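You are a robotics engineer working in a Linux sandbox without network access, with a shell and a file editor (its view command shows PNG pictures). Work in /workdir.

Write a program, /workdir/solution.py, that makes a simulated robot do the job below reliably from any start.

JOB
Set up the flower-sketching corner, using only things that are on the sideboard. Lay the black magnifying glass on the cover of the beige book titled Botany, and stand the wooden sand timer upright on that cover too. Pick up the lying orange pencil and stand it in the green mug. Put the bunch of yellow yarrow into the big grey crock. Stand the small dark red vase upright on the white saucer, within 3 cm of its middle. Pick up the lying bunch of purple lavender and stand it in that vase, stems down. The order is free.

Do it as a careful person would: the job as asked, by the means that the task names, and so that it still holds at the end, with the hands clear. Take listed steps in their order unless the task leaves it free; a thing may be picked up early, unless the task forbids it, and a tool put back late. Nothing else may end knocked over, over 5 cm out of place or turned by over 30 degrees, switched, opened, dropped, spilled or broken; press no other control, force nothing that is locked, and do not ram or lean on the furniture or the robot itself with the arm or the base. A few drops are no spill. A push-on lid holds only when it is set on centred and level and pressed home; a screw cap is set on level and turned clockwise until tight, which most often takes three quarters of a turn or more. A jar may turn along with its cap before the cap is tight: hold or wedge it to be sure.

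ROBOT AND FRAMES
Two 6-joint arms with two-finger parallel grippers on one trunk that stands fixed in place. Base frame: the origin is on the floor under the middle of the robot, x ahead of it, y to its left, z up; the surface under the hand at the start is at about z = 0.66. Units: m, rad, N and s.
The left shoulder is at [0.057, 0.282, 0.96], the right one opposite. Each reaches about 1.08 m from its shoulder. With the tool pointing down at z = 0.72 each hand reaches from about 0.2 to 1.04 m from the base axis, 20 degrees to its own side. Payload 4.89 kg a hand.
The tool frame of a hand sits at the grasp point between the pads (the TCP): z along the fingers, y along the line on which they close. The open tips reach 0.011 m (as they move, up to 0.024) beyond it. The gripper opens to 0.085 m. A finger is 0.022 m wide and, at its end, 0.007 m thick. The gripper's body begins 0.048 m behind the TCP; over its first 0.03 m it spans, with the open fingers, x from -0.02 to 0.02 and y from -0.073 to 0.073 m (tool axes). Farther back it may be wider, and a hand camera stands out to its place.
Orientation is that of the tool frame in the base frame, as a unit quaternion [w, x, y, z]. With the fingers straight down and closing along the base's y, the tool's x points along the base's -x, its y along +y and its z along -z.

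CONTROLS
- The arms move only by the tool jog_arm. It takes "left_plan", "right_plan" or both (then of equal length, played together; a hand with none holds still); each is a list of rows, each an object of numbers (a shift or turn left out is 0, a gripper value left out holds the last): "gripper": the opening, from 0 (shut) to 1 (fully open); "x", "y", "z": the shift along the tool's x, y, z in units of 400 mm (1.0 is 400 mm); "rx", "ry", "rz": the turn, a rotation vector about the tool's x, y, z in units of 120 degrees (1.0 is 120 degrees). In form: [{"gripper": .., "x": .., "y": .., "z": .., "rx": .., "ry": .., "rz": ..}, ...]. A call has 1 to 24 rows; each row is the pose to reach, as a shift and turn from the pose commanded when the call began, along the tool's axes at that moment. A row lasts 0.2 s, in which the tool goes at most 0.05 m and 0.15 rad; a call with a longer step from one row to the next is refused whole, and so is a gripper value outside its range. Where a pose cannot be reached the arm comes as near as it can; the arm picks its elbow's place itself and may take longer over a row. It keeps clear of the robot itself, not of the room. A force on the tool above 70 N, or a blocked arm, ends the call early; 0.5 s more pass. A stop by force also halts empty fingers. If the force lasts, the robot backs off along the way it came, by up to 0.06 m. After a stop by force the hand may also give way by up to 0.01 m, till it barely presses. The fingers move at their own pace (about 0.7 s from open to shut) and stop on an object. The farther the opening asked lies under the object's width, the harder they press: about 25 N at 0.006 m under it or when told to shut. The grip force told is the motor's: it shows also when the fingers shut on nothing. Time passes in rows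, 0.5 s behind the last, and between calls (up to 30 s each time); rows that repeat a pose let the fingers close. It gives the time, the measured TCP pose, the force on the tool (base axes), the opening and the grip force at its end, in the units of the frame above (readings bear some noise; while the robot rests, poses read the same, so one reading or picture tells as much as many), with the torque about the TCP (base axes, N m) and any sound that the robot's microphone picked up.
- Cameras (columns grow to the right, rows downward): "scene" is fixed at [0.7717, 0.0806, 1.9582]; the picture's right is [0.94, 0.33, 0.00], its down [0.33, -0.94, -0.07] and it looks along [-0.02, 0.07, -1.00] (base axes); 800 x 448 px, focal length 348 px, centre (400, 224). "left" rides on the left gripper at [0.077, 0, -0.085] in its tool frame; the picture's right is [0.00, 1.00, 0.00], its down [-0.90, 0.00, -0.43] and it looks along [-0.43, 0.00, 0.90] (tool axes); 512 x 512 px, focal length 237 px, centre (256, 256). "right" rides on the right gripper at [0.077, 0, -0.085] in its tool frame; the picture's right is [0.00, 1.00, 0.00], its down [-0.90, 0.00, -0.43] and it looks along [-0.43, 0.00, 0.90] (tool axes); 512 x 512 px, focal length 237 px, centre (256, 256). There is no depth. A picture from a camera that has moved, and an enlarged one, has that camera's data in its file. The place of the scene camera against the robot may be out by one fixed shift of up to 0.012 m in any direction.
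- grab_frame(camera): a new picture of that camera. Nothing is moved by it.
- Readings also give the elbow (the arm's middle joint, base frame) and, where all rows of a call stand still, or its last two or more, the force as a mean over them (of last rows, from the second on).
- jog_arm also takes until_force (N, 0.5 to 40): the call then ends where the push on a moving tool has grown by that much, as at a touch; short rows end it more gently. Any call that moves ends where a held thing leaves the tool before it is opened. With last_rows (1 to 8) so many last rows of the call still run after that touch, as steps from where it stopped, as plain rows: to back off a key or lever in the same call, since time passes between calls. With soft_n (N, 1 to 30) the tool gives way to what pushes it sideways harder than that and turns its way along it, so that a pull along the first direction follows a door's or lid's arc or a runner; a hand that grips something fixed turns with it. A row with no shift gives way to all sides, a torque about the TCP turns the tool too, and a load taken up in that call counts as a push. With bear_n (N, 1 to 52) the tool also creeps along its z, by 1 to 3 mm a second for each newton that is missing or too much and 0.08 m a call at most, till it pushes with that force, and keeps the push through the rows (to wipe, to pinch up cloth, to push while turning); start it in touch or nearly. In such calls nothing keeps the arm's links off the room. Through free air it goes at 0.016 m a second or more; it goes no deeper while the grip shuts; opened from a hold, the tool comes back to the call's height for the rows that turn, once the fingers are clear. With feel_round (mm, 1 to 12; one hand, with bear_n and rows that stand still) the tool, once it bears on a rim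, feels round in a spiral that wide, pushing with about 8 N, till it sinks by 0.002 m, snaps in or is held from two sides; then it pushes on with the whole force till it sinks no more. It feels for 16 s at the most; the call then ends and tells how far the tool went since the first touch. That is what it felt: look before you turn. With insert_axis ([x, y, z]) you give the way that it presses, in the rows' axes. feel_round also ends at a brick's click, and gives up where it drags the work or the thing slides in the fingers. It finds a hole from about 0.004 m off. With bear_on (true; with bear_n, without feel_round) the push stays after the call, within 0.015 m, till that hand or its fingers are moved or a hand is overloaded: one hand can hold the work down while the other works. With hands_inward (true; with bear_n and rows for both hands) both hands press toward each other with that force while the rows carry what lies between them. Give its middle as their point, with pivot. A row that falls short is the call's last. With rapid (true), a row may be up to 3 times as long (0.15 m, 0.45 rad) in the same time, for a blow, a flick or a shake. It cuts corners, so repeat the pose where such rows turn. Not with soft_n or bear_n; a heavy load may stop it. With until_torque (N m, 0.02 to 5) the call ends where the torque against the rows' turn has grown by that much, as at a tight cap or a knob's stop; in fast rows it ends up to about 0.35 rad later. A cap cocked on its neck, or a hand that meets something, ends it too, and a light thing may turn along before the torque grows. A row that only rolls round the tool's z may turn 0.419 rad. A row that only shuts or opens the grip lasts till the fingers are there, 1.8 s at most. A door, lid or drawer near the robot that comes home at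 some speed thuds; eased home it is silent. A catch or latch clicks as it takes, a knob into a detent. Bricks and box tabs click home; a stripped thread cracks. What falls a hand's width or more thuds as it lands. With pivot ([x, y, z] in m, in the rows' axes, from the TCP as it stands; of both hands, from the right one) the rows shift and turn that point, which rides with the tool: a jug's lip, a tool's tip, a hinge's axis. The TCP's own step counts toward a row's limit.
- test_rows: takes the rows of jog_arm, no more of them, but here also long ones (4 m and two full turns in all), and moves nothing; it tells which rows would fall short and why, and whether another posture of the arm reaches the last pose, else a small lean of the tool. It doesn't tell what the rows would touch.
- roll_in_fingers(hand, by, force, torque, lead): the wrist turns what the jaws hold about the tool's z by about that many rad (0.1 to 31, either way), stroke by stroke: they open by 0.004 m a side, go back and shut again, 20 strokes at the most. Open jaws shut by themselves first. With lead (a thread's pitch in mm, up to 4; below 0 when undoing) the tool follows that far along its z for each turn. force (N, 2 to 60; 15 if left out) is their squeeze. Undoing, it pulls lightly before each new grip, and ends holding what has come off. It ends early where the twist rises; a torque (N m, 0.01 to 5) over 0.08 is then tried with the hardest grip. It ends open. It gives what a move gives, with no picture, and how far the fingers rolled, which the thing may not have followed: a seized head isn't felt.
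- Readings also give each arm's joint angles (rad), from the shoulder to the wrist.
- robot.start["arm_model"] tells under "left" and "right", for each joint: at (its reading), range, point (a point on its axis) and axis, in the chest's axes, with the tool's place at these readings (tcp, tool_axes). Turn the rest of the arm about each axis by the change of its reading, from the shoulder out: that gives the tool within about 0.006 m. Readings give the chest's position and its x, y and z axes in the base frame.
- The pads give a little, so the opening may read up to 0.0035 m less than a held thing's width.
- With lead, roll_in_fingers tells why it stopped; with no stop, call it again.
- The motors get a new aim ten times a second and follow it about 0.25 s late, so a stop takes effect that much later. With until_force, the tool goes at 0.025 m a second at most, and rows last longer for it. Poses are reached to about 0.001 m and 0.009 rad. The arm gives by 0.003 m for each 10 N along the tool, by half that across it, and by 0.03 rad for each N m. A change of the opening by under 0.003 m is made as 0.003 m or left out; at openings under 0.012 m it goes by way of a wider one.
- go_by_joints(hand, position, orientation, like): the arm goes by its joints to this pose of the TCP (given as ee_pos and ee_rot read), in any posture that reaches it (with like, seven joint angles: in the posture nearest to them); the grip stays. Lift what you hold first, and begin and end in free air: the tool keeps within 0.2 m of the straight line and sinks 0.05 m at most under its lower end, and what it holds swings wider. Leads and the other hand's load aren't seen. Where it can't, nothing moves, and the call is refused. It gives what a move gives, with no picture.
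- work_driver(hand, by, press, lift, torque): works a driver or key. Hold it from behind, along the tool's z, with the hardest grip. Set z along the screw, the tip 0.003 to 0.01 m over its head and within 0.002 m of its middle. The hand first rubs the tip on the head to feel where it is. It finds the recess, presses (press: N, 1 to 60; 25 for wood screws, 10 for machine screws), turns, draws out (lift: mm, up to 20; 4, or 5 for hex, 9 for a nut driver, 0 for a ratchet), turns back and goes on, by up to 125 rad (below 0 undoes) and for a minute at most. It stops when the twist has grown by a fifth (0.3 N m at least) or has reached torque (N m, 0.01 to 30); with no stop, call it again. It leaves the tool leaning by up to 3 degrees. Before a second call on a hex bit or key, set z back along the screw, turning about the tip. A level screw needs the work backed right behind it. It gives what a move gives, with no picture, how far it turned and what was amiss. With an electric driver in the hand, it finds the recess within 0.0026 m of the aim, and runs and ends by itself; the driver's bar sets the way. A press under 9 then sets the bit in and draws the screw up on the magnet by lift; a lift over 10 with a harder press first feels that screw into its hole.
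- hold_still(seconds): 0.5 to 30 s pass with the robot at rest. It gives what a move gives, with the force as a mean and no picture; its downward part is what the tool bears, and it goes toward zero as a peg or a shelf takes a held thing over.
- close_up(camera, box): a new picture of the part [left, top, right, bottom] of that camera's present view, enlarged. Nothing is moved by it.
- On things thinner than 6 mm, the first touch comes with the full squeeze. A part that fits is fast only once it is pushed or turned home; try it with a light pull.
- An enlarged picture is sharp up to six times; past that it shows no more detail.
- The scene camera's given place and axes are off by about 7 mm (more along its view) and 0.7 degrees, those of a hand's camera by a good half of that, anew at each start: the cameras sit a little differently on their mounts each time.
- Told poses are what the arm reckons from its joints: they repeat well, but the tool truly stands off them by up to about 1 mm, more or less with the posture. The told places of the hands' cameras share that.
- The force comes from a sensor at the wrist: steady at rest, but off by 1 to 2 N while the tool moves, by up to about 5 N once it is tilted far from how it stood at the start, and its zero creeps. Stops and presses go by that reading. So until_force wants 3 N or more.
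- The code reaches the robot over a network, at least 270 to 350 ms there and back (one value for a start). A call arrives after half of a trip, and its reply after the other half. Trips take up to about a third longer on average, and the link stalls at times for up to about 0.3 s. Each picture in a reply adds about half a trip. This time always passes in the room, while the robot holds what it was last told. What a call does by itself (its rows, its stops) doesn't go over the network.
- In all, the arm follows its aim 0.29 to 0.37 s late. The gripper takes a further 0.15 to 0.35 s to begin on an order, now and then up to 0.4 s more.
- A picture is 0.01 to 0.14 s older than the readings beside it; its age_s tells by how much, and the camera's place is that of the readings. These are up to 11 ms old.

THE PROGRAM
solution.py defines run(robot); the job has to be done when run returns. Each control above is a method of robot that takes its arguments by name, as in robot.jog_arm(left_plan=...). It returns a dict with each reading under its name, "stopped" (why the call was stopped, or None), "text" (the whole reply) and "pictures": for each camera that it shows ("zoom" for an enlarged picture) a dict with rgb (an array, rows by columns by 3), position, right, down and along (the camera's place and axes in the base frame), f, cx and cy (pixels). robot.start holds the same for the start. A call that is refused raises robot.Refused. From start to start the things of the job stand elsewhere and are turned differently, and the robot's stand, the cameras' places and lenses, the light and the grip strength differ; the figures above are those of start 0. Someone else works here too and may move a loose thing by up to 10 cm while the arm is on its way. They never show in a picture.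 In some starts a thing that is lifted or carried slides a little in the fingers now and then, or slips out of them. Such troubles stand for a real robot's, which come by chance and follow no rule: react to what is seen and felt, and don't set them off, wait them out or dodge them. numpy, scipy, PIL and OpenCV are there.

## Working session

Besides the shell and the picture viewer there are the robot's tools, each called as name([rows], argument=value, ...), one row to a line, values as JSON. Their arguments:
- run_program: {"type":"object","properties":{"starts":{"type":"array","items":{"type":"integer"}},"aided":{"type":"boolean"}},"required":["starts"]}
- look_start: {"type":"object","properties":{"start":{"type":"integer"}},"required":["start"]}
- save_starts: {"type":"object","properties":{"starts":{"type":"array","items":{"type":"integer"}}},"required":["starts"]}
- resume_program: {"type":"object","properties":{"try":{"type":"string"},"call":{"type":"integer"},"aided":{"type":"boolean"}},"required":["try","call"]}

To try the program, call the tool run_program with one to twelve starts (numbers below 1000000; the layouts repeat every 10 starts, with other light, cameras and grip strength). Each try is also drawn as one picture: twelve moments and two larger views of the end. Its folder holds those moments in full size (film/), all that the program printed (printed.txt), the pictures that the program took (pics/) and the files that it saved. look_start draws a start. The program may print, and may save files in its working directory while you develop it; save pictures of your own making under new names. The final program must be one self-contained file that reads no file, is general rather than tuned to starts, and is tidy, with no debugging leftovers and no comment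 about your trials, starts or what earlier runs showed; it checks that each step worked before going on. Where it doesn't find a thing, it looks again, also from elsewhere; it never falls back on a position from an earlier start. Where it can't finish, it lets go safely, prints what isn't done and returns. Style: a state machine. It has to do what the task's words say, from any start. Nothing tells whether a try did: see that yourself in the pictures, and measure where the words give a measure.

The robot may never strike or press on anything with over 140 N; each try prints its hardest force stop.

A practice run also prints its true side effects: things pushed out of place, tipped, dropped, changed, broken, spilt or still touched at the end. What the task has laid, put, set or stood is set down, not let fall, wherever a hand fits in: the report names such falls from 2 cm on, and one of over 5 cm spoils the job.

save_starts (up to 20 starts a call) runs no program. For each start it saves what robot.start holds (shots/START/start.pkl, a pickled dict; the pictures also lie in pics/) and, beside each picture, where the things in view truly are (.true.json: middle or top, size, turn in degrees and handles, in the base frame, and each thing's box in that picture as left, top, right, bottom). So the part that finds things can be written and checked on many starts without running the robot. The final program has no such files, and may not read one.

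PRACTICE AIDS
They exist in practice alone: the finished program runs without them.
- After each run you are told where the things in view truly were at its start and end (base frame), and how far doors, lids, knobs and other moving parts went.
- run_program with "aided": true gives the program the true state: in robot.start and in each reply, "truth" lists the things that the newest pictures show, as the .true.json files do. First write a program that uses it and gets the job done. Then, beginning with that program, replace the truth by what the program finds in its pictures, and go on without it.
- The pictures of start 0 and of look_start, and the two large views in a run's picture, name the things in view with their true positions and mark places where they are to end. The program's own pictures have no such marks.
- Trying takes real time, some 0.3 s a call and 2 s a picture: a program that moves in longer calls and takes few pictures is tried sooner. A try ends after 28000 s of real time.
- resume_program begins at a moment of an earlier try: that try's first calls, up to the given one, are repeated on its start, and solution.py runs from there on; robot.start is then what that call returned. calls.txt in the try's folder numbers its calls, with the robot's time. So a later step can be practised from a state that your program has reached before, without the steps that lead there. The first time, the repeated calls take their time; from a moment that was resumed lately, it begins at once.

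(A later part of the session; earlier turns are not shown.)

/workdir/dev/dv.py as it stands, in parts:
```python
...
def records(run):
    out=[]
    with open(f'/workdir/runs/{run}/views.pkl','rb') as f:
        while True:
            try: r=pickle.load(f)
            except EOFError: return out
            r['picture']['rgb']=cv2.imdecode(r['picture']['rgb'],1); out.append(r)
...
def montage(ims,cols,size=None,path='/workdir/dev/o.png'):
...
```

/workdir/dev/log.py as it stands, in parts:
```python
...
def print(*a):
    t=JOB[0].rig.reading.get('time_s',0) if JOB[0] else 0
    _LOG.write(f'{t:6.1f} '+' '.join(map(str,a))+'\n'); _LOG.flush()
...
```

```bash
cd /workdir && cat src/70_job.py; for f in dev/aided.py dev/log.py dev/truth.py dev/exp.py dev/dv.py dev/mk.sh dev/mock.py; do echo "### $f"; cat $f; done
```

```text
# ---------------------------------------------------------------- the job

class State(Enum):
    SURVEY, CHOOSE, APPROACH, GRASP, CARRY, HAND_OVER, ALIGN, SET_DOWN, CHECK, RECOVER, REVIEW, DONE = range(12)


class Job:
    """The state machine. Each state's method returns the next state or raises Setback."""

    ATTEMPTS = 4

    def __init__(self, robot):
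        self.rig, self.rng = Rig(robot), np.random.default_rng(0)
        self.scene, self.parking = None, {}
        self.pending, self.attempts = list(HOLDER), dict.fromkeys(HOLDER, 0)
        self.transfer, self.held = None, {}

    def run(self):
        state = State.SURVEY
        while state is not State.DONE:
            try:
                state = getattr(self, state.name.lower())()
            except Setback as setback:
                print(f"{state.name.lower()}: {setback}")
                if "left the tool" in str(setback):
                    self.held.pop(self.transfer.arm, None)
                state = State.DONE if state in (State.SURVEY, State.RECOVER) else State.RECOVER
        for name in self.pending:
            print("Not done:", WORDS[name])

    # -------- moving about

    def planner(self):
        return Planner(self.scene, {arm: self.rig.joints(arm) for arm in ARMS})

    def go(self, arm, q):
        """Moves the arm, with what it holds, to a posture."""
        name, load, upright = None, None, None
        if arm in self.held:
            name, grasp = self.held[arm].name, self.held[arm].grasp
            load = load_of(name, grasp)
            upright = grasp.R[2] if name not in LENGTH else None
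        start = self.rig.joints(arm)
        if np.abs(start - q).max() < 0.01:
            return
        corners = self.planner().space(arm, self.rig.opening(arm), [name], load).route(start, q, self.rng, upright)
        if corners is None:
            raise Setback(f"no free way for the {arm} arm")
        self.must(self.rig.travel(arm, corners, 0.028 if name else 0.042))

    @staticmethod
    def must(stopped):
        if stopped:
            raise Setback(stopped)

    def park(self, arm):
        self.go(arm, self.parking[arm])

    def aim_camera(self, arm, poses, costs=0.0):
        """Takes the hand to the best of these poses."""
        start, space = self.rig.joints(arm), self.planner().space(arm, self.rig.opening(arm))
        q = np.vstack([joints_for(arm, poses, flip) for flip in (1, -1)])
        rough = np.tile(costs + np.zeros(len(poses)), 2) + 0.15 * np.abs(q - start).sum(axis=1) + 1.5 * (q[:, 4] * start[4] < 0)
        best = np.argsort(rough)[:min(300, np.count_nonzero(~np.isnan(rough)))]
        room = space.room(q[best])
        for k in sorted(np.flatnonzero(room > 0.025), key=lambda k: rough[best[k]] + strain(q[best[k]], room[k] / 2))[:3]:
            corners = space.route(start, q[best[k]], self.rng)
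            if corners:
                self.must(self.rig.travel(arm, corners, 0.042))
                return True
        return False

    # -------- the states

    def survey(self):
        rig = self.rig
        views = [rig.view_of(camera, picture) for camera, picture in rig.robot.start["pictures"].items()]
        board = find_board(views, SURFACE_HEIGHT)
        spots = [board.point(u, v) for u in np.arange(board.ends[0] - 0.15, board.ends[1], 0.12) for v in (-0.1, -0.25, -0.38)]
        spots = [spot for spot in spots if min(gap(spot, shoulder(arm)) for arm in ARMS) > 0.36]
        self.scene = Scene(board, clutter=[(*spot[:2], -1, 0.1, board.z + 0.25) for spot in spots])
        for arm in ARMS:
            self.parking[arm] = parking_posture(self.planner().space(arm, FULL_OPENING), arm)
        for arm in ARMS:
            self.park(other(arm))
            middle = board.local(np.array([0.45, 0.22 * SIDE[arm]]))[0]
            for shift, yaw in ((0.12, 1.3), (0.0, -1.3), (-0.12, 0.3)):
                poses = viewpoints(board.point(middle + shift * SIDE[arm], -0.26), 0.42, [0.0, 0.25])
                costs = np.array([2 * (1 + pose.R[2, 2]) * 10 + 2 * (1 + pose.R[:, 0] @ heading(yaw)) for pose in poses])
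                if self.aim_camera(arm, poses, costs):
                    views.append(rig.look(arm))
        self.park(ARMS[1])
        views += self.overview()
        self.adopt(views)
        return State.CHOOSE

    def overview(self):
        """The scene camera's pictures of the whole top."""
        whole, board = self.rig.look("scene"), self.scene.board
        edges = np.linspace(board.ends[0] - 0.1, board.ends[1], 5)
        return [whole] + [self.rig.look_closely(whole, [board.point(u, v) for u in pair for v in (0, -board.depth)])
                          for pair in zip(edges, edges[1:])]

    def choose(self):
        present = {arm: self.rig.joints(arm) for arm in ARMS}
        for name in self.pending:
            if self.attempts[name] < self.ATTEMPTS and HOLDER[name] not in self.pending:
                if name == "yarrow":
                    giver = max(ARMS, key=lambda arm: gap(shoulder(arm), self.scene.things["crock"].p))
                    transfers = Planner(self.scene, self.parking).transfers(name, "stems", {giver: present[giver]})
                else:
                    transfers = Planner(self.scene, self.parking).transfers(name, name, present)
                if transfers:
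                    self.transfer = transfers[0]
                    self.attempts[name] += 1
                    return State.APPROACH
        return State.REVIEW

    def approach(self):
        name, arm = self.transfer.name, self.transfer.arm
        if not self.held:
            self.park(other(arm))
        self.must(self.rig.set_opening(arm, GRIP[self.transfer.hold].opening))
        self.go(arm, self.transfer.q_hover)
        if self.relocate(name, arm) > 0.015:
            return State.CHOOSE
        return State.GRASP

    def grasp(self):
        rig, name, arm = self.rig, self.transfer.name, self.transfer.arm
        grip = GRIP[self.transfer.hold]
        pose = self.scene.things[name] @ self.transfer.grasp
        self.must(rig.move(arm, pose.backed(0.055), 0.02))
        if self.relocate(name, arm) > 0.008:
            self.must(rig.move(arm, pose.backed(HOVER)))
            return State.CHOOSE
        pose = self.scene.things[name] @ self.transfer.grasp
        self.must(rig.move(arm, pose.backed(0.05), 0.01))
        if grip.tip_height is None:
            self.must(rig.move(arm, pose, 0.005, until_force=5))
        else:
            pose = self.feel_for_top(arm, pose, grip)
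        self.close_on(arm, grip)
        self.transfer.grasp = self.scene.things[name].inverse() @ pose
        giver = self.held.pop(other(arm), None)
        self.held[arm] = self.transfer
        if giver:
            self.must(rig.set_opening(giver.arm, GRIP[giver.hold].opening))
            self.must(rig.move(giver.arm, giver.set_down.retreat, 0.015))
        self.must(rig.move(arm, pose.shifted(0.015 * UP), 0.005))
        self.must(rig.move(arm, pose.shifted(LIFT * UP), 0.014))
        self.check_hold()
        return State.CARRY

    def feel_for_top(self, arm, pose, grip):
        """Lowers the open fingers till they touch the top, and returns the grasp pose at the height felt."""
        rig = self.rig
        spare = grip.tip_height + tip_depth(pose.R, grip.width) - tip_depth(pose.R, grip.opening)
        touch = pose.shifted(-spare * UP)
        self.must(rig.move(arm, pose.shifted(max(0.004 - spare, 0) * UP), 0.005, until_force=5))
        if not rig.move(arm, touch.shifted(-0.007 * UP), 0.001, until_force=4):
            raise Setback("the top was not felt")
        error = rig.pose(arm).p[2] - touch.p[2]
        print("touch error", round(error, 4), rig.force(arm))
        if error > 0.004:
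            raise Setback("a finger landed on something")
        pose = pose.shifted(error * UP)
        self.must(rig.move(arm, pose, 0.004))
        return pose

    def close_on(self, arm, grip):
        rig = self.rig
        if not grip.gentle:
            rig.set_opening(arm, 0.0)
        else:
            for asked in grip.width - 0.003 - 0.0031 * np.arange(4):
                rig.set_opening(arm, asked)
                print("asked", round(asked, 4), rig.opening(arm), rig.squeeze(arm), rig.reading["stopped"])
                if rig.squeeze(arm) > 4:
                    break
        print("closed", rig.opening(arm), rig.squeeze(arm))
        if abs(rig.opening(arm) - grip.width) > (0.012 if grip.gentle else 0.004) or rig.squeeze(arm) < 3:
            raise Setback("the fingers did not close on the thing as expected")

    def check_hold(self):
        rig, grip = self.rig, GRIP[self.transfer.hold]
        arm = self.transfer.arm
        print("hold", rig.opening(arm), rig.squeeze(arm), rig.force(arm))
        if rig.squeeze(arm) < 1.5 or rig.opening(arm) < 0.5 * grip.width:
            del self.held[arm]
            raise Setback("the thing has left the fingers")

    def carry(self):
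        transfer = self.transfer
        options = self.planner().set_downs(transfer.name, transfer.hold, transfer.arm, transfer.grasp, self.rig.joints(transfer.arm), 3)
        if not options:
            raise Setback("the holder is out of reach")
        transfer.set_down = options[0]
        self.go(transfer.arm, transfer.set_down.q_above)
        self.check_hold()
        return State.HAND_OVER if transfer.hold == "stems" else State.ALIGN

    def hand_over(self):
        name, giver = self.transfer.name, self.transfer.arm
        self.scene.things[name] = self.rig.pose(giver) @ self.transfer.grasp.inverse()
        transfers = self.planner().takeovers(name, giver, self.rig.joints(giver), self.transfer.grasp)
        if not transfers:
            raise Setback("the other hand cannot take over")
        self.transfer = transfers[0]
        return State.APPROACH

    def align(self):
        transfer = self.transfer
        holder = HOLDER[transfer.name]
        before = self.scene.things[holder]
        if self.relocate(holder, transfer.arm) > 0.012:
            return State.CARRY
        shift = self.scene.things[holder].p - before.p
        down = transfer.set_down
        down.pose, down.above, down.retreat = (pose.shifted(shift) for pose in (down.pose, down.above, down.retreat))
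        self.must(self.rig.move(transfer.arm, down.above, 0.01))
        return State.SET_DOWN

    def set_down(self):
        rig, name, arm, down = self.rig, self.transfer.name, self.transfer.arm, self.transfer.set_down
        stopped = rig.move(arm, down.pose.shifted(0.008 * UP), 0.004, until_force=4)
        if not stopped:
            stopped = rig.move(arm, down.pose.shifted(-(0.0 if name == 'lavender' else 0.008) * UP), 0.0012, until_force=3.5)
        early = rig.pose(arm).p[2] - down.pose.p[2]
        print("set down", round(early, 4), bool(stopped), rig.force(arm), rig.opening(arm), rig.squeeze(arm))
        self.scene.things[name] = rig.pose(arm) @ self.transfer.grasp.inverse()
        rig.set_opening(arm, min(rig.opening(arm) + 0.018, FULL_OPENING))
        del self.held[arm]
        self.must(rig.move(arm, down.retreat.shifted(early * UP), 0.012))
        return State.CHECK

    def check(self):
        name = self.transfer.name
        self.relocate(HOLDER[name], self.transfer.arm)
        self.pending.remove(name)
        return State.CHOOSE

    def recover(self):
        arm = self.transfer.arm
        if self.held:
            return State.DONE
        self.rig.set_opening(arm, max(self.rig.opening(arm), GRIP[self.transfer.hold].opening))
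        self.rig.move(arm, self.rig.aim[arm].shifted(0.06 * UP), 0.015)
        self.relocate(self.transfer.name, arm)
        return State.CHOOSE

    def review(self):
        for arm in ARMS:
            self.park(arm)
        self.overview()
        return State.DONE


def run(robot):
    Job(robot).run()
### dev/aided.py
def adopt(s,views):
    s.scene.things=truth_poses(TRUTH.values()); s.scene.clutter=[]
    b=s.scene.board; p=TRUTH['pencil']
    if 'mug' not in s.scene.things: print('no mug'); s.pending.remove('pencil')
    o=np.array(p['centre']); ev=heading(np.radians(p['yaw'])); s.scene.board=Board(at_height(o+.41*ev,.66),ev,.49,(-.755,.755),.66)
    for u,v in ((.1,.15),(.16,.15),(.22,.15),(.28,.15),(.45,.15)): s.scene.clutter.append((*(o+u*b.along+v*ev)[:2],-1,.04,.71))
def relocate(s,name,arm):
    old=s.scene.things[name]; v=s.rig.look(arm)
    pts=old.apply(BODY[name][:,:3]) if name in BODY else old.p+np.array([[.1,0,0],[-.1,0,0],[0,.1,0],[0,-.1,0],[0,0,.1]])
    if STATE[0] in('align','check','approach'): s.rig.look_closely(s.rig.look('scene'),pts)
    new=truth_poses(TRUTH.values())[name]
    if name=='yarrow' and s.held: print('in air: expected centre',old.apply([.105,0,.018]),'axis',old.R[:,0],TRUTH['yarrow bunch']); return 0
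    if name=='vase' and 'vase' not in s.pending: new=Pose(at_height(new.p,old.p[2]),new.R)
    s.scene.things[name]=new; d=gap(old.p,new.p)
    if d>.003: print('MOVED',name,new.p-old.p)
    return d
Job.adopt=adopt; Job.relocate=relocate
### dev/log.py


# ---- development hooks
import pickle, time, builtins, traceback
np.set_printoptions(precision=4,suppress=True,linewidth=170)
_LOG=open('log.txt','w'); _DUMP=open('views.pkl','wb'); TRUTH={}; JOB=[None]; STATE=['']
def print(*a):
    t=JOB[0].rig.reading.get('time_s',0) if JOB[0] else 0
    _LOG.write(f'{t:6.1f} '+' '.join(map(str,a))+'\n'); _LOG.flush()
def _truth(r):
    if 'truth' in r:
        t=r['truth']; t=t['things'] if isinstance(t,dict) else t
        for x in t: TRUTH[x['name']+('/top' if 'top' in x else '')]=x
class Spy:
    def __init__(s,r): s._r=r; s.start=r.start; s.Refused=r.Refused; _truth(r.start)
    def __getattr__(s,n):
        f=getattr(s._r,n)
        def g(**k):
            r=f(**k); _truth(r)
            odd=[x[:x.find(';')][:110] for x in r['text'].split('\n') if x and not x.startswith(('left','right','chest','time_s'))]
            if odd and n not in('grab_frame','close_up'): print('   ODD',n,odd)
            return r
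        return g
_view_of=Rig.view_of
def view_of(s,camera,picture):
    v=_view_of(s,camera,picture); j=JOB[0]; t=j.transfer if j else None
    pickle.dump(dict(camera=camera,picture={k:(cv2.imencode('.png',np.asarray(x,np.uint8))[1] if k=='rgb' else x) for k,x in picture.items()},reading={k:x for k,x in s.reading.items() if k not in('pictures','truth','arm_model')},truth=dict(TRUTH),state=STATE[0],name=t and t.name,arm=t and t.arm,holding=j and list(j.held),hold=t and t.hold,grasp=t and (t.grasp.p,t.grasp.R),error=dict(s.camera_error)),_DUMP); _DUMP.flush()
    return v
Rig.view_of=view_of
def _wrap(n):
    f=getattr(Job,n)
    def g(s):
        STATE[0]=n; t=s.transfer; t0=time.process_time()
        try: return f(s)
        finally:
            t=s.transfer
            x=[k for k,v in NAMES.items() if t and v==t.name]; x=TRUTH.get(x[0]) if x else None
            if n in('choose','hand_over') and t: print('CHOOSE',t.hold,t.arm,'flip',np.sign(t.q_hover[4]),'cost',round(t.cost,1),'lean',round(np.degrees(np.arccos(min(1,-t.grasp.R[2,2])))),'side',np.sign(t.grasp.R[0,0]),'down',t.set_down.pose.p,f'cpu {time.process_time()-t0:.1f}')
            else: print(' end',n,t and t.name,x and (x['centre'],x['yaw'],x['tilt']),f'cpu {time.process_time()-t0:.1f}')
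    setattr(Job,n,g)
for _s in State:
    if _s is not State.DONE: _wrap(_s.name.lower())
def run(robot):
    JOB[0]=Job(Spy(robot))
    try: JOB[0].run()
    except Exception: print(traceback.format_exc()); builtins.print('CRASH'); raise
    builtins.print('pending',JOB[0].pending)
### dev/truth.py
NAMES={'magnifying glass':'magnifier','botany book':'book','sand timer':'timer','pencil':'pencil','mug':'mug','yarrow bunch':'yarrow','stoneware crock':'crock','glazed vase':'vase','saucer':'saucer','lavender bunch':'lavender'}
def truth_poses(things):
    out={}
    for t in things:
        n=NAMES.get(t['name'])
        if n is None: continue
        yaw=np.radians(t['yaw']); R=turn(yaw*UP)
        if n=='mug':
            if 'top' in t: out[n]=Pose(at_height(t['top'],.66),R)
            elif n not in out: out[n]=Pose(at_height(t['centre'],.66)-.018*R[:,0],R)
            continue
        c=np.array(t['centre']); f=at_height(c,t['foot_top_z'][0])
        if n=='book': out[n]=Pose(at_height(c,.7),R)
        elif n=='pencil': R=turn((yaw+np.pi/2)*UP); out[n]=Pose(at_height(c,.66)-.089*R[:,0],R)
        elif n in LENGTH: out[n]=Pose(at_height(c,.66)-LENGTH[n]/2*R[:,0],R)
        elif n=='magnifier': R=turn((yaw+MAGFLIP)*UP); out[n]=Pose(f-.029*R[:,0],R)
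        else: out[n]=Pose(f,np.eye(3))
    return out
MAGFLIP=0
### dev/exp.py
import glob
_init=Job.__init__
def __init__(s,robot):
    _init(s,robot); s.pending=['yarrow','vase','lavender','pencil']
    k=[int(f.split('/')[-2]) for f in glob.glob('/workdir/shots/*/start.pkl') if pickle.load(open(f,'rb'))['left_ee_pos']==robot.start['left_ee_pos']][0]
    if k%2: GRIP['stems']=Grip(0.036, 0.0097, 0.0012); STEM_AT[0]=.029
Job.__init__=__init__
### dev/dv.py
import sys; sys.path.insert(0,'/workdir/dev')
from core import *
import pickle,time,json,glob
exec(open('/workdir/dev/truth.py').read())
np.set_printoptions(precision=4,suppress=True,linewidth=170)
def records(run):
    out=[]
    with open(f'/workdir/runs/{run}/views.pkl','rb') as f:
        while True:
            try: r=pickle.load(f)
            except EOFError: return out
            r['picture']['rgb']=cv2.imdecode(r['picture']['rgb'],1); out.append(r)
def view_of(r,error=None):
    class R: start=r['reading']
    rig=Rig(R); rig.camera_error=r['error'] if error is None else error
    return rig.view_of(r['camera'],r['picture'])
def montage(ims,cols,size=None,path='/workdir/dev/o.png'):
    size=size or ims[0].shape[1::-1]; ims=[np.clip(i,0,255).astype('u1') for i in ims]; ims=[np.dstack([i]*3) if i.ndim==2 else i for i in ims]
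    out=[]
    for i in ims:
        k=min(size[0]/i.shape[1],size[1]/i.shape[0]); i=cv2.resize(i,None,fx=k,fy=k,interpolation=cv2.INTER_AREA if k<1 else cv2.INTER_CUBIC)[:size[1],:size[0]]
        o=np.zeros((size[1],size[0],3),'u1'); o[:i.shape[0],:i.shape[1]]=i; out.append(o)
    out+=[out[0]*0]*(-len(out)%cols)
    cv2.imwrite(path,np.vstack([np.hstack(out[k:k+cols]) for k in range(0,len(out),cols)])[...,::-1])
### dev/mk.sh
#!/bin/bash
cd /workdir; cat src/*.py > dev/core.py; [ -n "$1" ] && cat dev/core.py "$@" > solution.py; true
### dev/mock.py
"""Kinematic stand-in for the robot: python dev/mock.py START..."""
import sys,os,json,pickle,copy,time
os.makedirs('/tmp/mock',exist_ok=True); src=open('/workdir/solution.py').read(); os.chdir('/tmp/mock')
exec(src)
class Refused(Exception): pass
MUG={0:(.44,.612),1:(.45,.42),5:(.70,.45)}
class Mock:
    Refused=Refused
    def __init__(s,k):
        s.start=pickle.load(open(f'/workdir/shots/{k}/start.pkl','rb'))
        s.T={t['name']+('/top' if 'top' in t else ''):t for c in ('scene','left','right') for t in json.load(open(f'/workdir/shots/{k}/pics/000_{c}.true.json'))['things']}
        s.start['truth']=list(s.T.values()); s.r={k:v for k,v in s.start.items() if k!='pictures'}; s.r['text']=''; s.n=0; s.pics=0
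        s.q={a:np.delete(s.r[a+'_joint angles'],2) for a in ARMS}; s.cmd={a:tool_poses(a,s.q[a])[0] for a in ARMS}
    def out(s,stop=None):
        s.n+=1
        for a in ARMS:
            P=tool_poses(a,s.q[a])[0]; s.r[a+'_ee_pos']=P.p.tolist(); s.r[a+'_ee_rot']=np.roll(Rotation.from_matrix(P.R).as_quat(),1).tolist(); s.r[a+'_joint angles']=np.insert(s.q[a],2,0).tolist()
        s.r['stopped']=stop; s.r['time_s']+=1; r=dict(s.r); r.pop('truth',None); return r
    def jog_arm(s,**k):
        a='left' if 'left_plan' in k else 'right'; rows=k[a+'_plan']; base=last=s.cmd[a]; assert 1<=len(rows)<=24; j=JOB[0]
        for i,r in enumerate(rows):
            P=base@Pose(np.array([r.get(c,0) for c in 'xyz'])*.4,turn(np.array([r.get(c,0) for c in('rx','ry','rz')])*np.radians(120)))
            d=last.inverse()@P
            assert np.linalg.norm(d.p)<=.05 and Rotation.from_matrix(d.R).magnitude()<=.15,('long row',d.p,Rotation.from_matrix(d.R).magnitude())
            last=P; q=joints_for(a,[P],np.sign(s.q[a][4]))[0]; s.r['time_s']+=.2
            if np.isnan(q).any(): print('   MOCK unreachable',P.p)
            else:
                if np.abs(q-s.q[a]).max()>.5: print('   MOCK jump',q-s.q[a])
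                s.q[a]=q
            s.cmd[a]=P
            if 'gripper' in r:
                w=r['gripper']*.085; W=GRIP[j.transfer.hold].width if STATE[0] in('grasp','set_down') and a==j.transfer.arm else 0
                s.r[a+'_opening']=max(w,W); s.r[a+'_grasp_force']=min(25,max(0,W-w)*2500)
            if k.get('until_force'):
                if STATE[0]=='grasp' and P.p[2]-tip_depth(P.R,s.r[a+'_opening'])<.66: return s.out('touch')
                if STATE[0]=='set_down' and P.p[2]<j.transfer.set_down.pose.p[2]-.001: return s.out('touch')
        return s.out()
    def go_by_joints(s,hand,position,orientation,like): s.q[hand]=np.delete(like,2); s.cmd[hand]=tool_poses(hand,s.q[hand])[0]; print('   MOCK flip',hand); return s.out()
    def hold_still(s,seconds): return s.out()
    def grab_frame(s,camera):
        p=dict(s.start['pictures'][camera]); s.pics+=1
        if camera!='scene': C=s.cmd[camera]@CAMERA_MOUNT; p.update(position=C.p,right=C.R[:,0],down=C.R[:,1],along=C.R[:,2])
        return dict(pictures={camera:p},text='')
    def close_up(s,camera,box): return dict(pictures={'zoom':s.grab_frame(camera)['pictures'][camera]},text='')
def relocate(s,name,arm): return 0.0
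Job.relocate=relocate
for k in sys.argv[1:]:
    TRUTH.clear(); m=Mock(int(k)); print('=====',k); t0=time.time(); run(m); builtins.print(k,'calls',m.n,'pics',m.pics,'robot s',round(m.r['time_s']),'cpu',round(time.time()-t0,1))
```

```bash
cd /workdir && ls runs | tail -20; ls runs/012_start9 runs/012_start9/pics | head -80; cat runs/012_start9/log.txt | cut -c1-200 | head -80
```

```text
004_start4
004_start6
005_start12
005_start2
005_start4
006_start2
007_start2
008_start12
008_start14
008_start2
008_start4
008_start6
009_start2
010_start2
010_start3
011_start2
011_start3
011_start8
012_start4
012_start9
runs/012_start9:
calls.txt
film
film.png
log.txt
pics
printed.txt
solution.py
views.pkl

runs/012_start9/pics:
000_left.json
000_left.png
000_right.json
000_right.png
000_scene.json
000_scene.png
004_left.json
004_left.png
007_left.json
007_left.png
009_left.json
009_left.png
013_right.json
013_right.png
016_right.json
016_right.png
019_right.json
019_right.png
022_scene.json
022_scene.png
023_zoom.json
023_zoom.png
024_zoom.json
024_zoom.png
025_zoom.json
025_zoom.png
026_zoom.json
026_zoom.png
030_left.json
030_left.png
031_scene.json
031_scene.png
032_zoom.json
032_zoom.png
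034_left.json
034_left.png
049_right.json
049_right.png
050_scene.json
050_scene.png
051_zoom.json
051_zoom.png
053_right.json
053_right.png
065_right.json
065_right.png
066_scene.json
066_scene.png
067_zoom.json
067_zoom.png
078_right.json
078_right.png
079_scene.json
079_scene.png
080_zoom.json
080_zoom.png
087_right.json
087_right.png
088_scene.json
088_scene.png
089_zoom.json
089_zoom.png
091_right.json
091_right.png
100_right.json
100_right.png
101_scene.json
101_scene.png
102_zoom.json
  38.4  end survey None None cpu 1.5
  38.4 CHOOSE stems left flip 1.0 cost 2.6 lean 20 side -1.0 down [ 0.496  -0.0652  0.8058] cpu 1.3
  47.6  end approach yarrow ([0.435, 0.14, 0.678], -49.0, 1) cpu 0.2
  55.5    ODD jog_arm ['stopped in row 6 (left hand): the force on the tool changed by as much as was asked']
  57.6 touch error 0.0011 [-0.1 -0.6  0.5]
  60.5 closed 0.0075 32.9
  64.0 hold 0.0061 31.9 [-0.4 -0.7 -0.3]
  64.0  end grasp yarrow ([0.433, 0.138, 0.747], -51.0, 3) cpu 0.1
  69.9 hold 0.0055 31.0 [ 1.2  2.4 -0.5]
  69.9  end carry yarrow ([0.495, -0.075, 0.886], 176.0, 91) cpu 0.5
  69.9 CHOOSE heads right flip 1.0 cost 2.7 lean 90 side -1.0 down [ 0.902  -0.1074  0.8637] cpu 0.2
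  75.4 in air: expected centre [ 0.4977 -0.0736  0.8852] axis [-0.004   0.0008  1.    ] {'name': 'yarrow bunch', 'centre': [0.495, -0.075, 0.886], 'size': [0.21, 0.118, 0.038], 'yaw': 176.0, 'tilt': 9
  75.4  end approach yarrow ([0.495, -0.075, 0.886], 176.0, 91) cpu 0.2
  78.6 in air: expected centre [ 0.4977 -0.0736  0.8852] axis [-0.004   0.0008  1.    ] {'name': 'yarrow bunch', 'centre': [0.495, -0.075, 0.886], 'size': [0.21, 0.118, 0.038], 'yaw': 176.0, 'tilt': 9
  85.6 closed 0.0319 32.7
  92.6 hold 0.0215 32.8 [ 0.4 -0.6 -0.9]
  92.6  end grasp yarrow ([0.495, -0.071, 0.955], 141.0, 93) cpu 0.1
  96.6 hold 0.0212 32.8 [-1.5  0.2 -0.4]
  96.6  end carry yarrow ([0.878, -0.096, 1.033], -134.0, 79) cpu 0.0
  99.4  end align yarrow ([0.878, -0.096, 1.033], -134.0, 79) cpu 0.1
 114.8    ODD jog_arm ['stopped in row 13 (right hand): the force on the tool changed by as much as was asked']
 118.2 set down -0.0062 True [-0.4  0.   0.4] 0.0212 33.0
 122.0  end set_down yarrow ([0.882, -0.091, 0.751], -144.0, 97) cpu 0.0
 122.0  end check yarrow ([0.882, -0.091, 0.751], -144.0, 97) cpu 0.1
 122.0 CHOOSE vase right flip 1.0 cost 0.9 lean 0 side -1.0 down [ 0.552 -0.066  0.774] cpu 0.2
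 135.2  end approach vase ([0.775, -0.01, 0.715], -84.0, 0) cpu 0.2
 145.6 closed 0.0348 32.6
 149.3 hold 0.0348 33.0 [-0.2 -0.2 -1.9]
 149.3  end grasp vase ([0.775, -0.01, 0.785], -85.0, 0) cpu 0.0
 152.3 hold 0.0348 32.3 [ 0.4 -0.1 -2.2]
 152.3  end carry vase ([0.551, -0.066, 0.766], -85.0, 0) cpu 0.0
 155.1  end align vase ([0.551, -0.066, 0.766], -85.0, 0) cpu 0.1
 157.8    ODD jog_arm ['stopped in row 12 (right hand): the force on the tool changed by as much as was asked']
 161.2 set down -0.0014 True [-0.5 -0.7  0.3] 0.0348 32.7
 165.1  end set_down vase ([0.552, -0.066, 0.72], -85.0, 0) cpu 0.0
 165.1  end check vase ([0.552, -0.066, 0.72], -85.0, 0) cpu 0.1
 165.1 CHOOSE lavender right flip 1.0 cost 4.0 lean 20 side -1.0 down [ 0.5468 -0.0467  0.8042] cpu 0.2
 171.5  end approach lavender ([0.616, 0.25, 0.671], -76.0, 2) cpu 0.1
 179.4    ODD jog_arm ['stopped in row 9 (right hand): the force on the tool changed by as much as was asked']
 182.1 touch error 0.0003 [-1.6 -1.1  1.3]
 185.2 asked 0.021 0.0223 3.7 None
 186.7 asked 0.0179 0.022 9.6 None
 186.7 closed 0.022 9.6
 190.2 hold 0.022 9.6 [-1.2 -1.1  0.3]
 190.2  end grasp lavender ([0.616, 0.25, 0.741], -77.0, 2) cpu 0.1
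 197.2 hold 0.0203 5.6 [ 1.9 -0.4 -3.5]
 197.2  end carry lavender ([0.547, -0.064, 0.914], -29.0, 87) cpu 0.1
 200.0  end align lavender ([0.547, -0.065, 0.914], -29.0, 87) cpu 0.1
 210.0 set down 0.0008 False [ 1.8  0.  -3.2] 0.0203 4.8
 213.7  end set_down lavender ([0.549, -0.063, 0.783], -115.0, 82) cpu 0.0
 213.7  end check lavender ([0.549, -0.063, 0.783], -115.0, 82) cpu 0.1
 213.7 CHOOSE pencil left flip 1.0 cost 1.3 lean 20 side 1.0 down [0.3889 0.446  0.8056] cpu 0.2
 230.0  end approach pencil ([0.276, 0.091, 0.664], 45.0, 90) cpu 0.3
 237.8    ODD jog_arm ['stopped in row 7 (left hand): the force on the tool changed by as much as was asked']
 240.0 touch error 0.001 [ 0.4 -1.   0.8]
 242.9 closed 0.0084 32.8
 246.4 hold 0.0084 32.5 [ 0.3 -0.7 -0.5]
 246.4  end grasp pencil ([0.276, 0.091, 0.734], 45.0, 90) cpu 0.0
 255.2    ODD jog_arm ['heard: thu', 'stopped in row 5 (left hand): the held thing left the tool']
 257.1  end carry pencil ([0.41, 0.334, 0.664], 135.0, 90) cpu 0.1
 257.1 carry: stopped in row 5 (left hand): the held thing left the tool; the commanded pose is now the measured one
 260.8 MOVED pencil [0.134  0.3689 0.    ]
 260.8  end recover pencil ([0.41, 0.334, 0.664], 135.0, 90) cpu 0.0
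 260.8 CHOOSE pencil left flip 1.0 cost 3.6 lean 0 side 1.0 down [0.3934 0.4386 0.7976] cpu 0.2
 267.3  end approach pencil ([0.41, 0.334, 0.664], 135.0, 90) cpu 0.1
 275.2    ODD jog_arm ['stopped in row 6 (left hand): the force on the tool changed by as much as was asked']
 277.3 touch error 0.0012 [0.5 0.3 0.3]
 280.0 closed 0.0084 32.5
 283.5 hold 0.0084 33.3 [ 0.1 -0.1 -0.7]
 283.5  end grasp pencil ([0.41, 0.334, 0.734], 135.0, 90) cpu 0.1
 296.1 hold 0.0084 32.1 [ 1.8  3.1 -1. ]
 296.1  end carry pencil ([0.402, 0.43, 0.872], -135.0, 12) cpu 0.2
 296.1 MOVED mug [-0.004  0.001  0.   ]
 298.9  end align pencil ([0.398, 0.431, 0.872], -135.0, 12) cpu 0.1
 306.4    ODD jog_arm ['stopped in row 8 (left hand): the force on the tool changed by as much as was asked']
 308.9 set down 0.001 True [1.9 2.9 1.7] 0.0084 32.9
 312.8  end set_down pencil ([0.403, 0.429, 0.742], 174.0, 35) cpu 0.0
 312.8  end check pencil ([0.403, 0.429, 0.742], 174.0, 35) cpu 0.1
 312.8 CHOOSE pencil left flip 1.0 cost 3.6 lean 0 side 1.0 down [0.3886 0.4404 0.7979] cpu 0.0
 326.4  end review pencil ([0.403, 0.429, 0.742], 174.0, 35) cpu 0.8
```

View /workdir/start0/pics/000_scene.png

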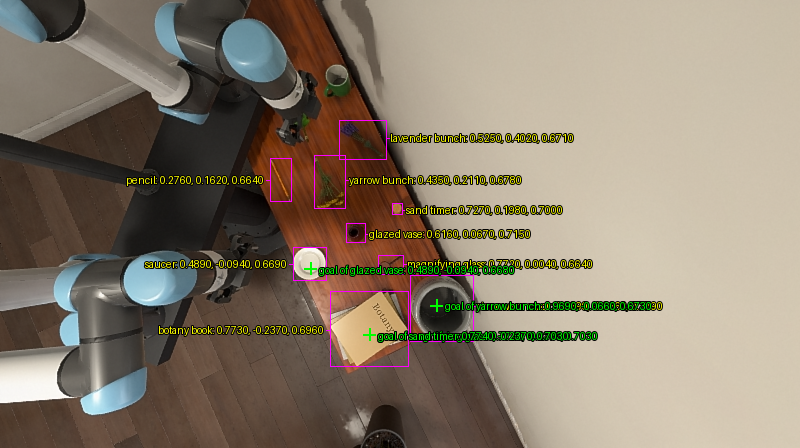

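```bash
cd /workdir && bash dev/mk.sh && cat > /tmp/a.py <<'E'
exec(open('/workdir/dev/dv.py').read())
R=records('012_start9')
S=[r for r in R if r['state']=='survey']
print(len(S),[r['camera'] for r in S])
montage([r['picture']['rgb'] for r in S],4,(480,400))
E
python /tmp/a.py
```

```text
14 ['scene', 'right', 'left', 'left', 'left', 'left', 'right', 'right', 'right', 'scene', 'scene', 'scene', 'scene', 'scene']
```

View /workdir/dev/o.png

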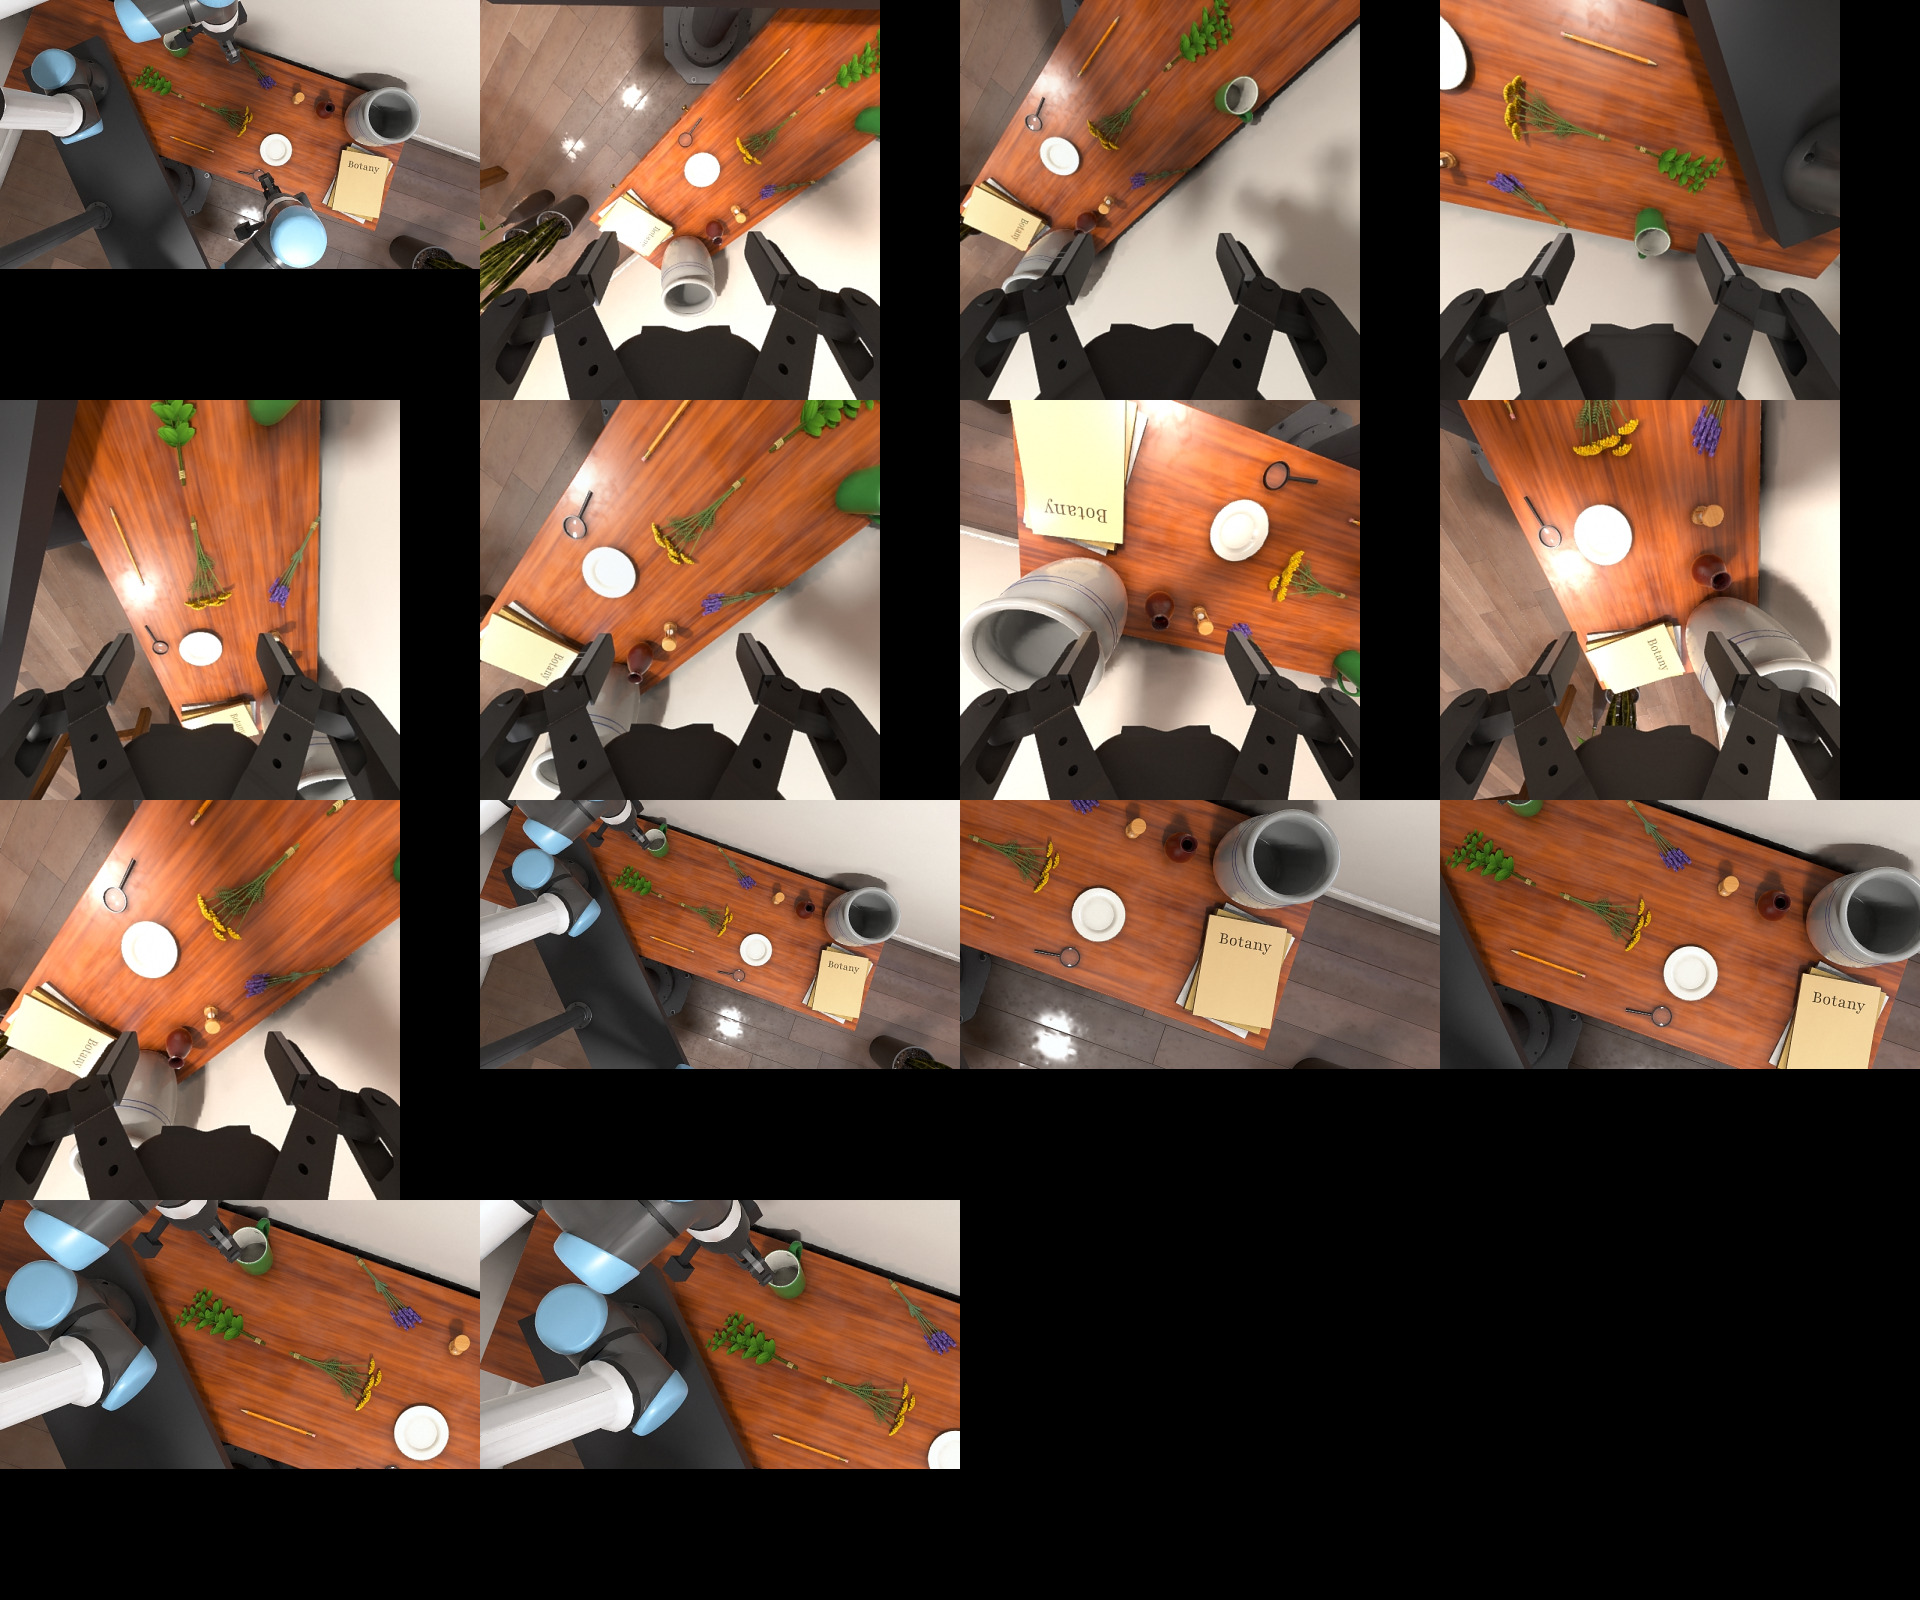

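```bash
cd /workdir && cat > /tmp/a.py <<'E'
exec(open('/workdir/dev/dv.py').read())
ims=[]
for run in ('012_start9','012_start4'):
  R=records(run)
  for r in R:
    if r['hold'] in('heads',) and r['camera']!='scene' or (r['hold']=='stems' and r['state']=='grasp'):
        print(run,r['state'],r['camera'],r['hold']); im=r['picture']['rgb']; ims.append(im[60:420,76:436])
montage(ims[:6],3,(640,640))
E
python /tmp/a.py; grep -n "closed\|hold\|asked" runs/012_start4/log.txt | head; cat runs/012_start4/printed.txt | tail -8
```

```text
012_start9 grasp left stems
012_start9 approach right heads
012_start9 grasp right heads
012_start9 align right heads
012_start9 check right heads
012_start4 grasp left stems
012_start4 approach right heads
012_start4 grasp right heads
4:  53.5    ODD jog_arm ['stopped in row 5 (left hand): the force on the tool changed by as much as was asked']
6:  58.7 asked 0.0067 0.0101 17.7 None
7:  58.7 closed 0.0101 17.7
8:  62.1 hold 0.0101 17.0 [0.5 0.3 0.7]
10:  67.6 hold 0.0101 17.3 [-1.2 -0.4 -2.5]
16:  82.2 closed 0.0265 34.2
pending ['yarrow', 'vase', 'lavender', 'pencil']
```

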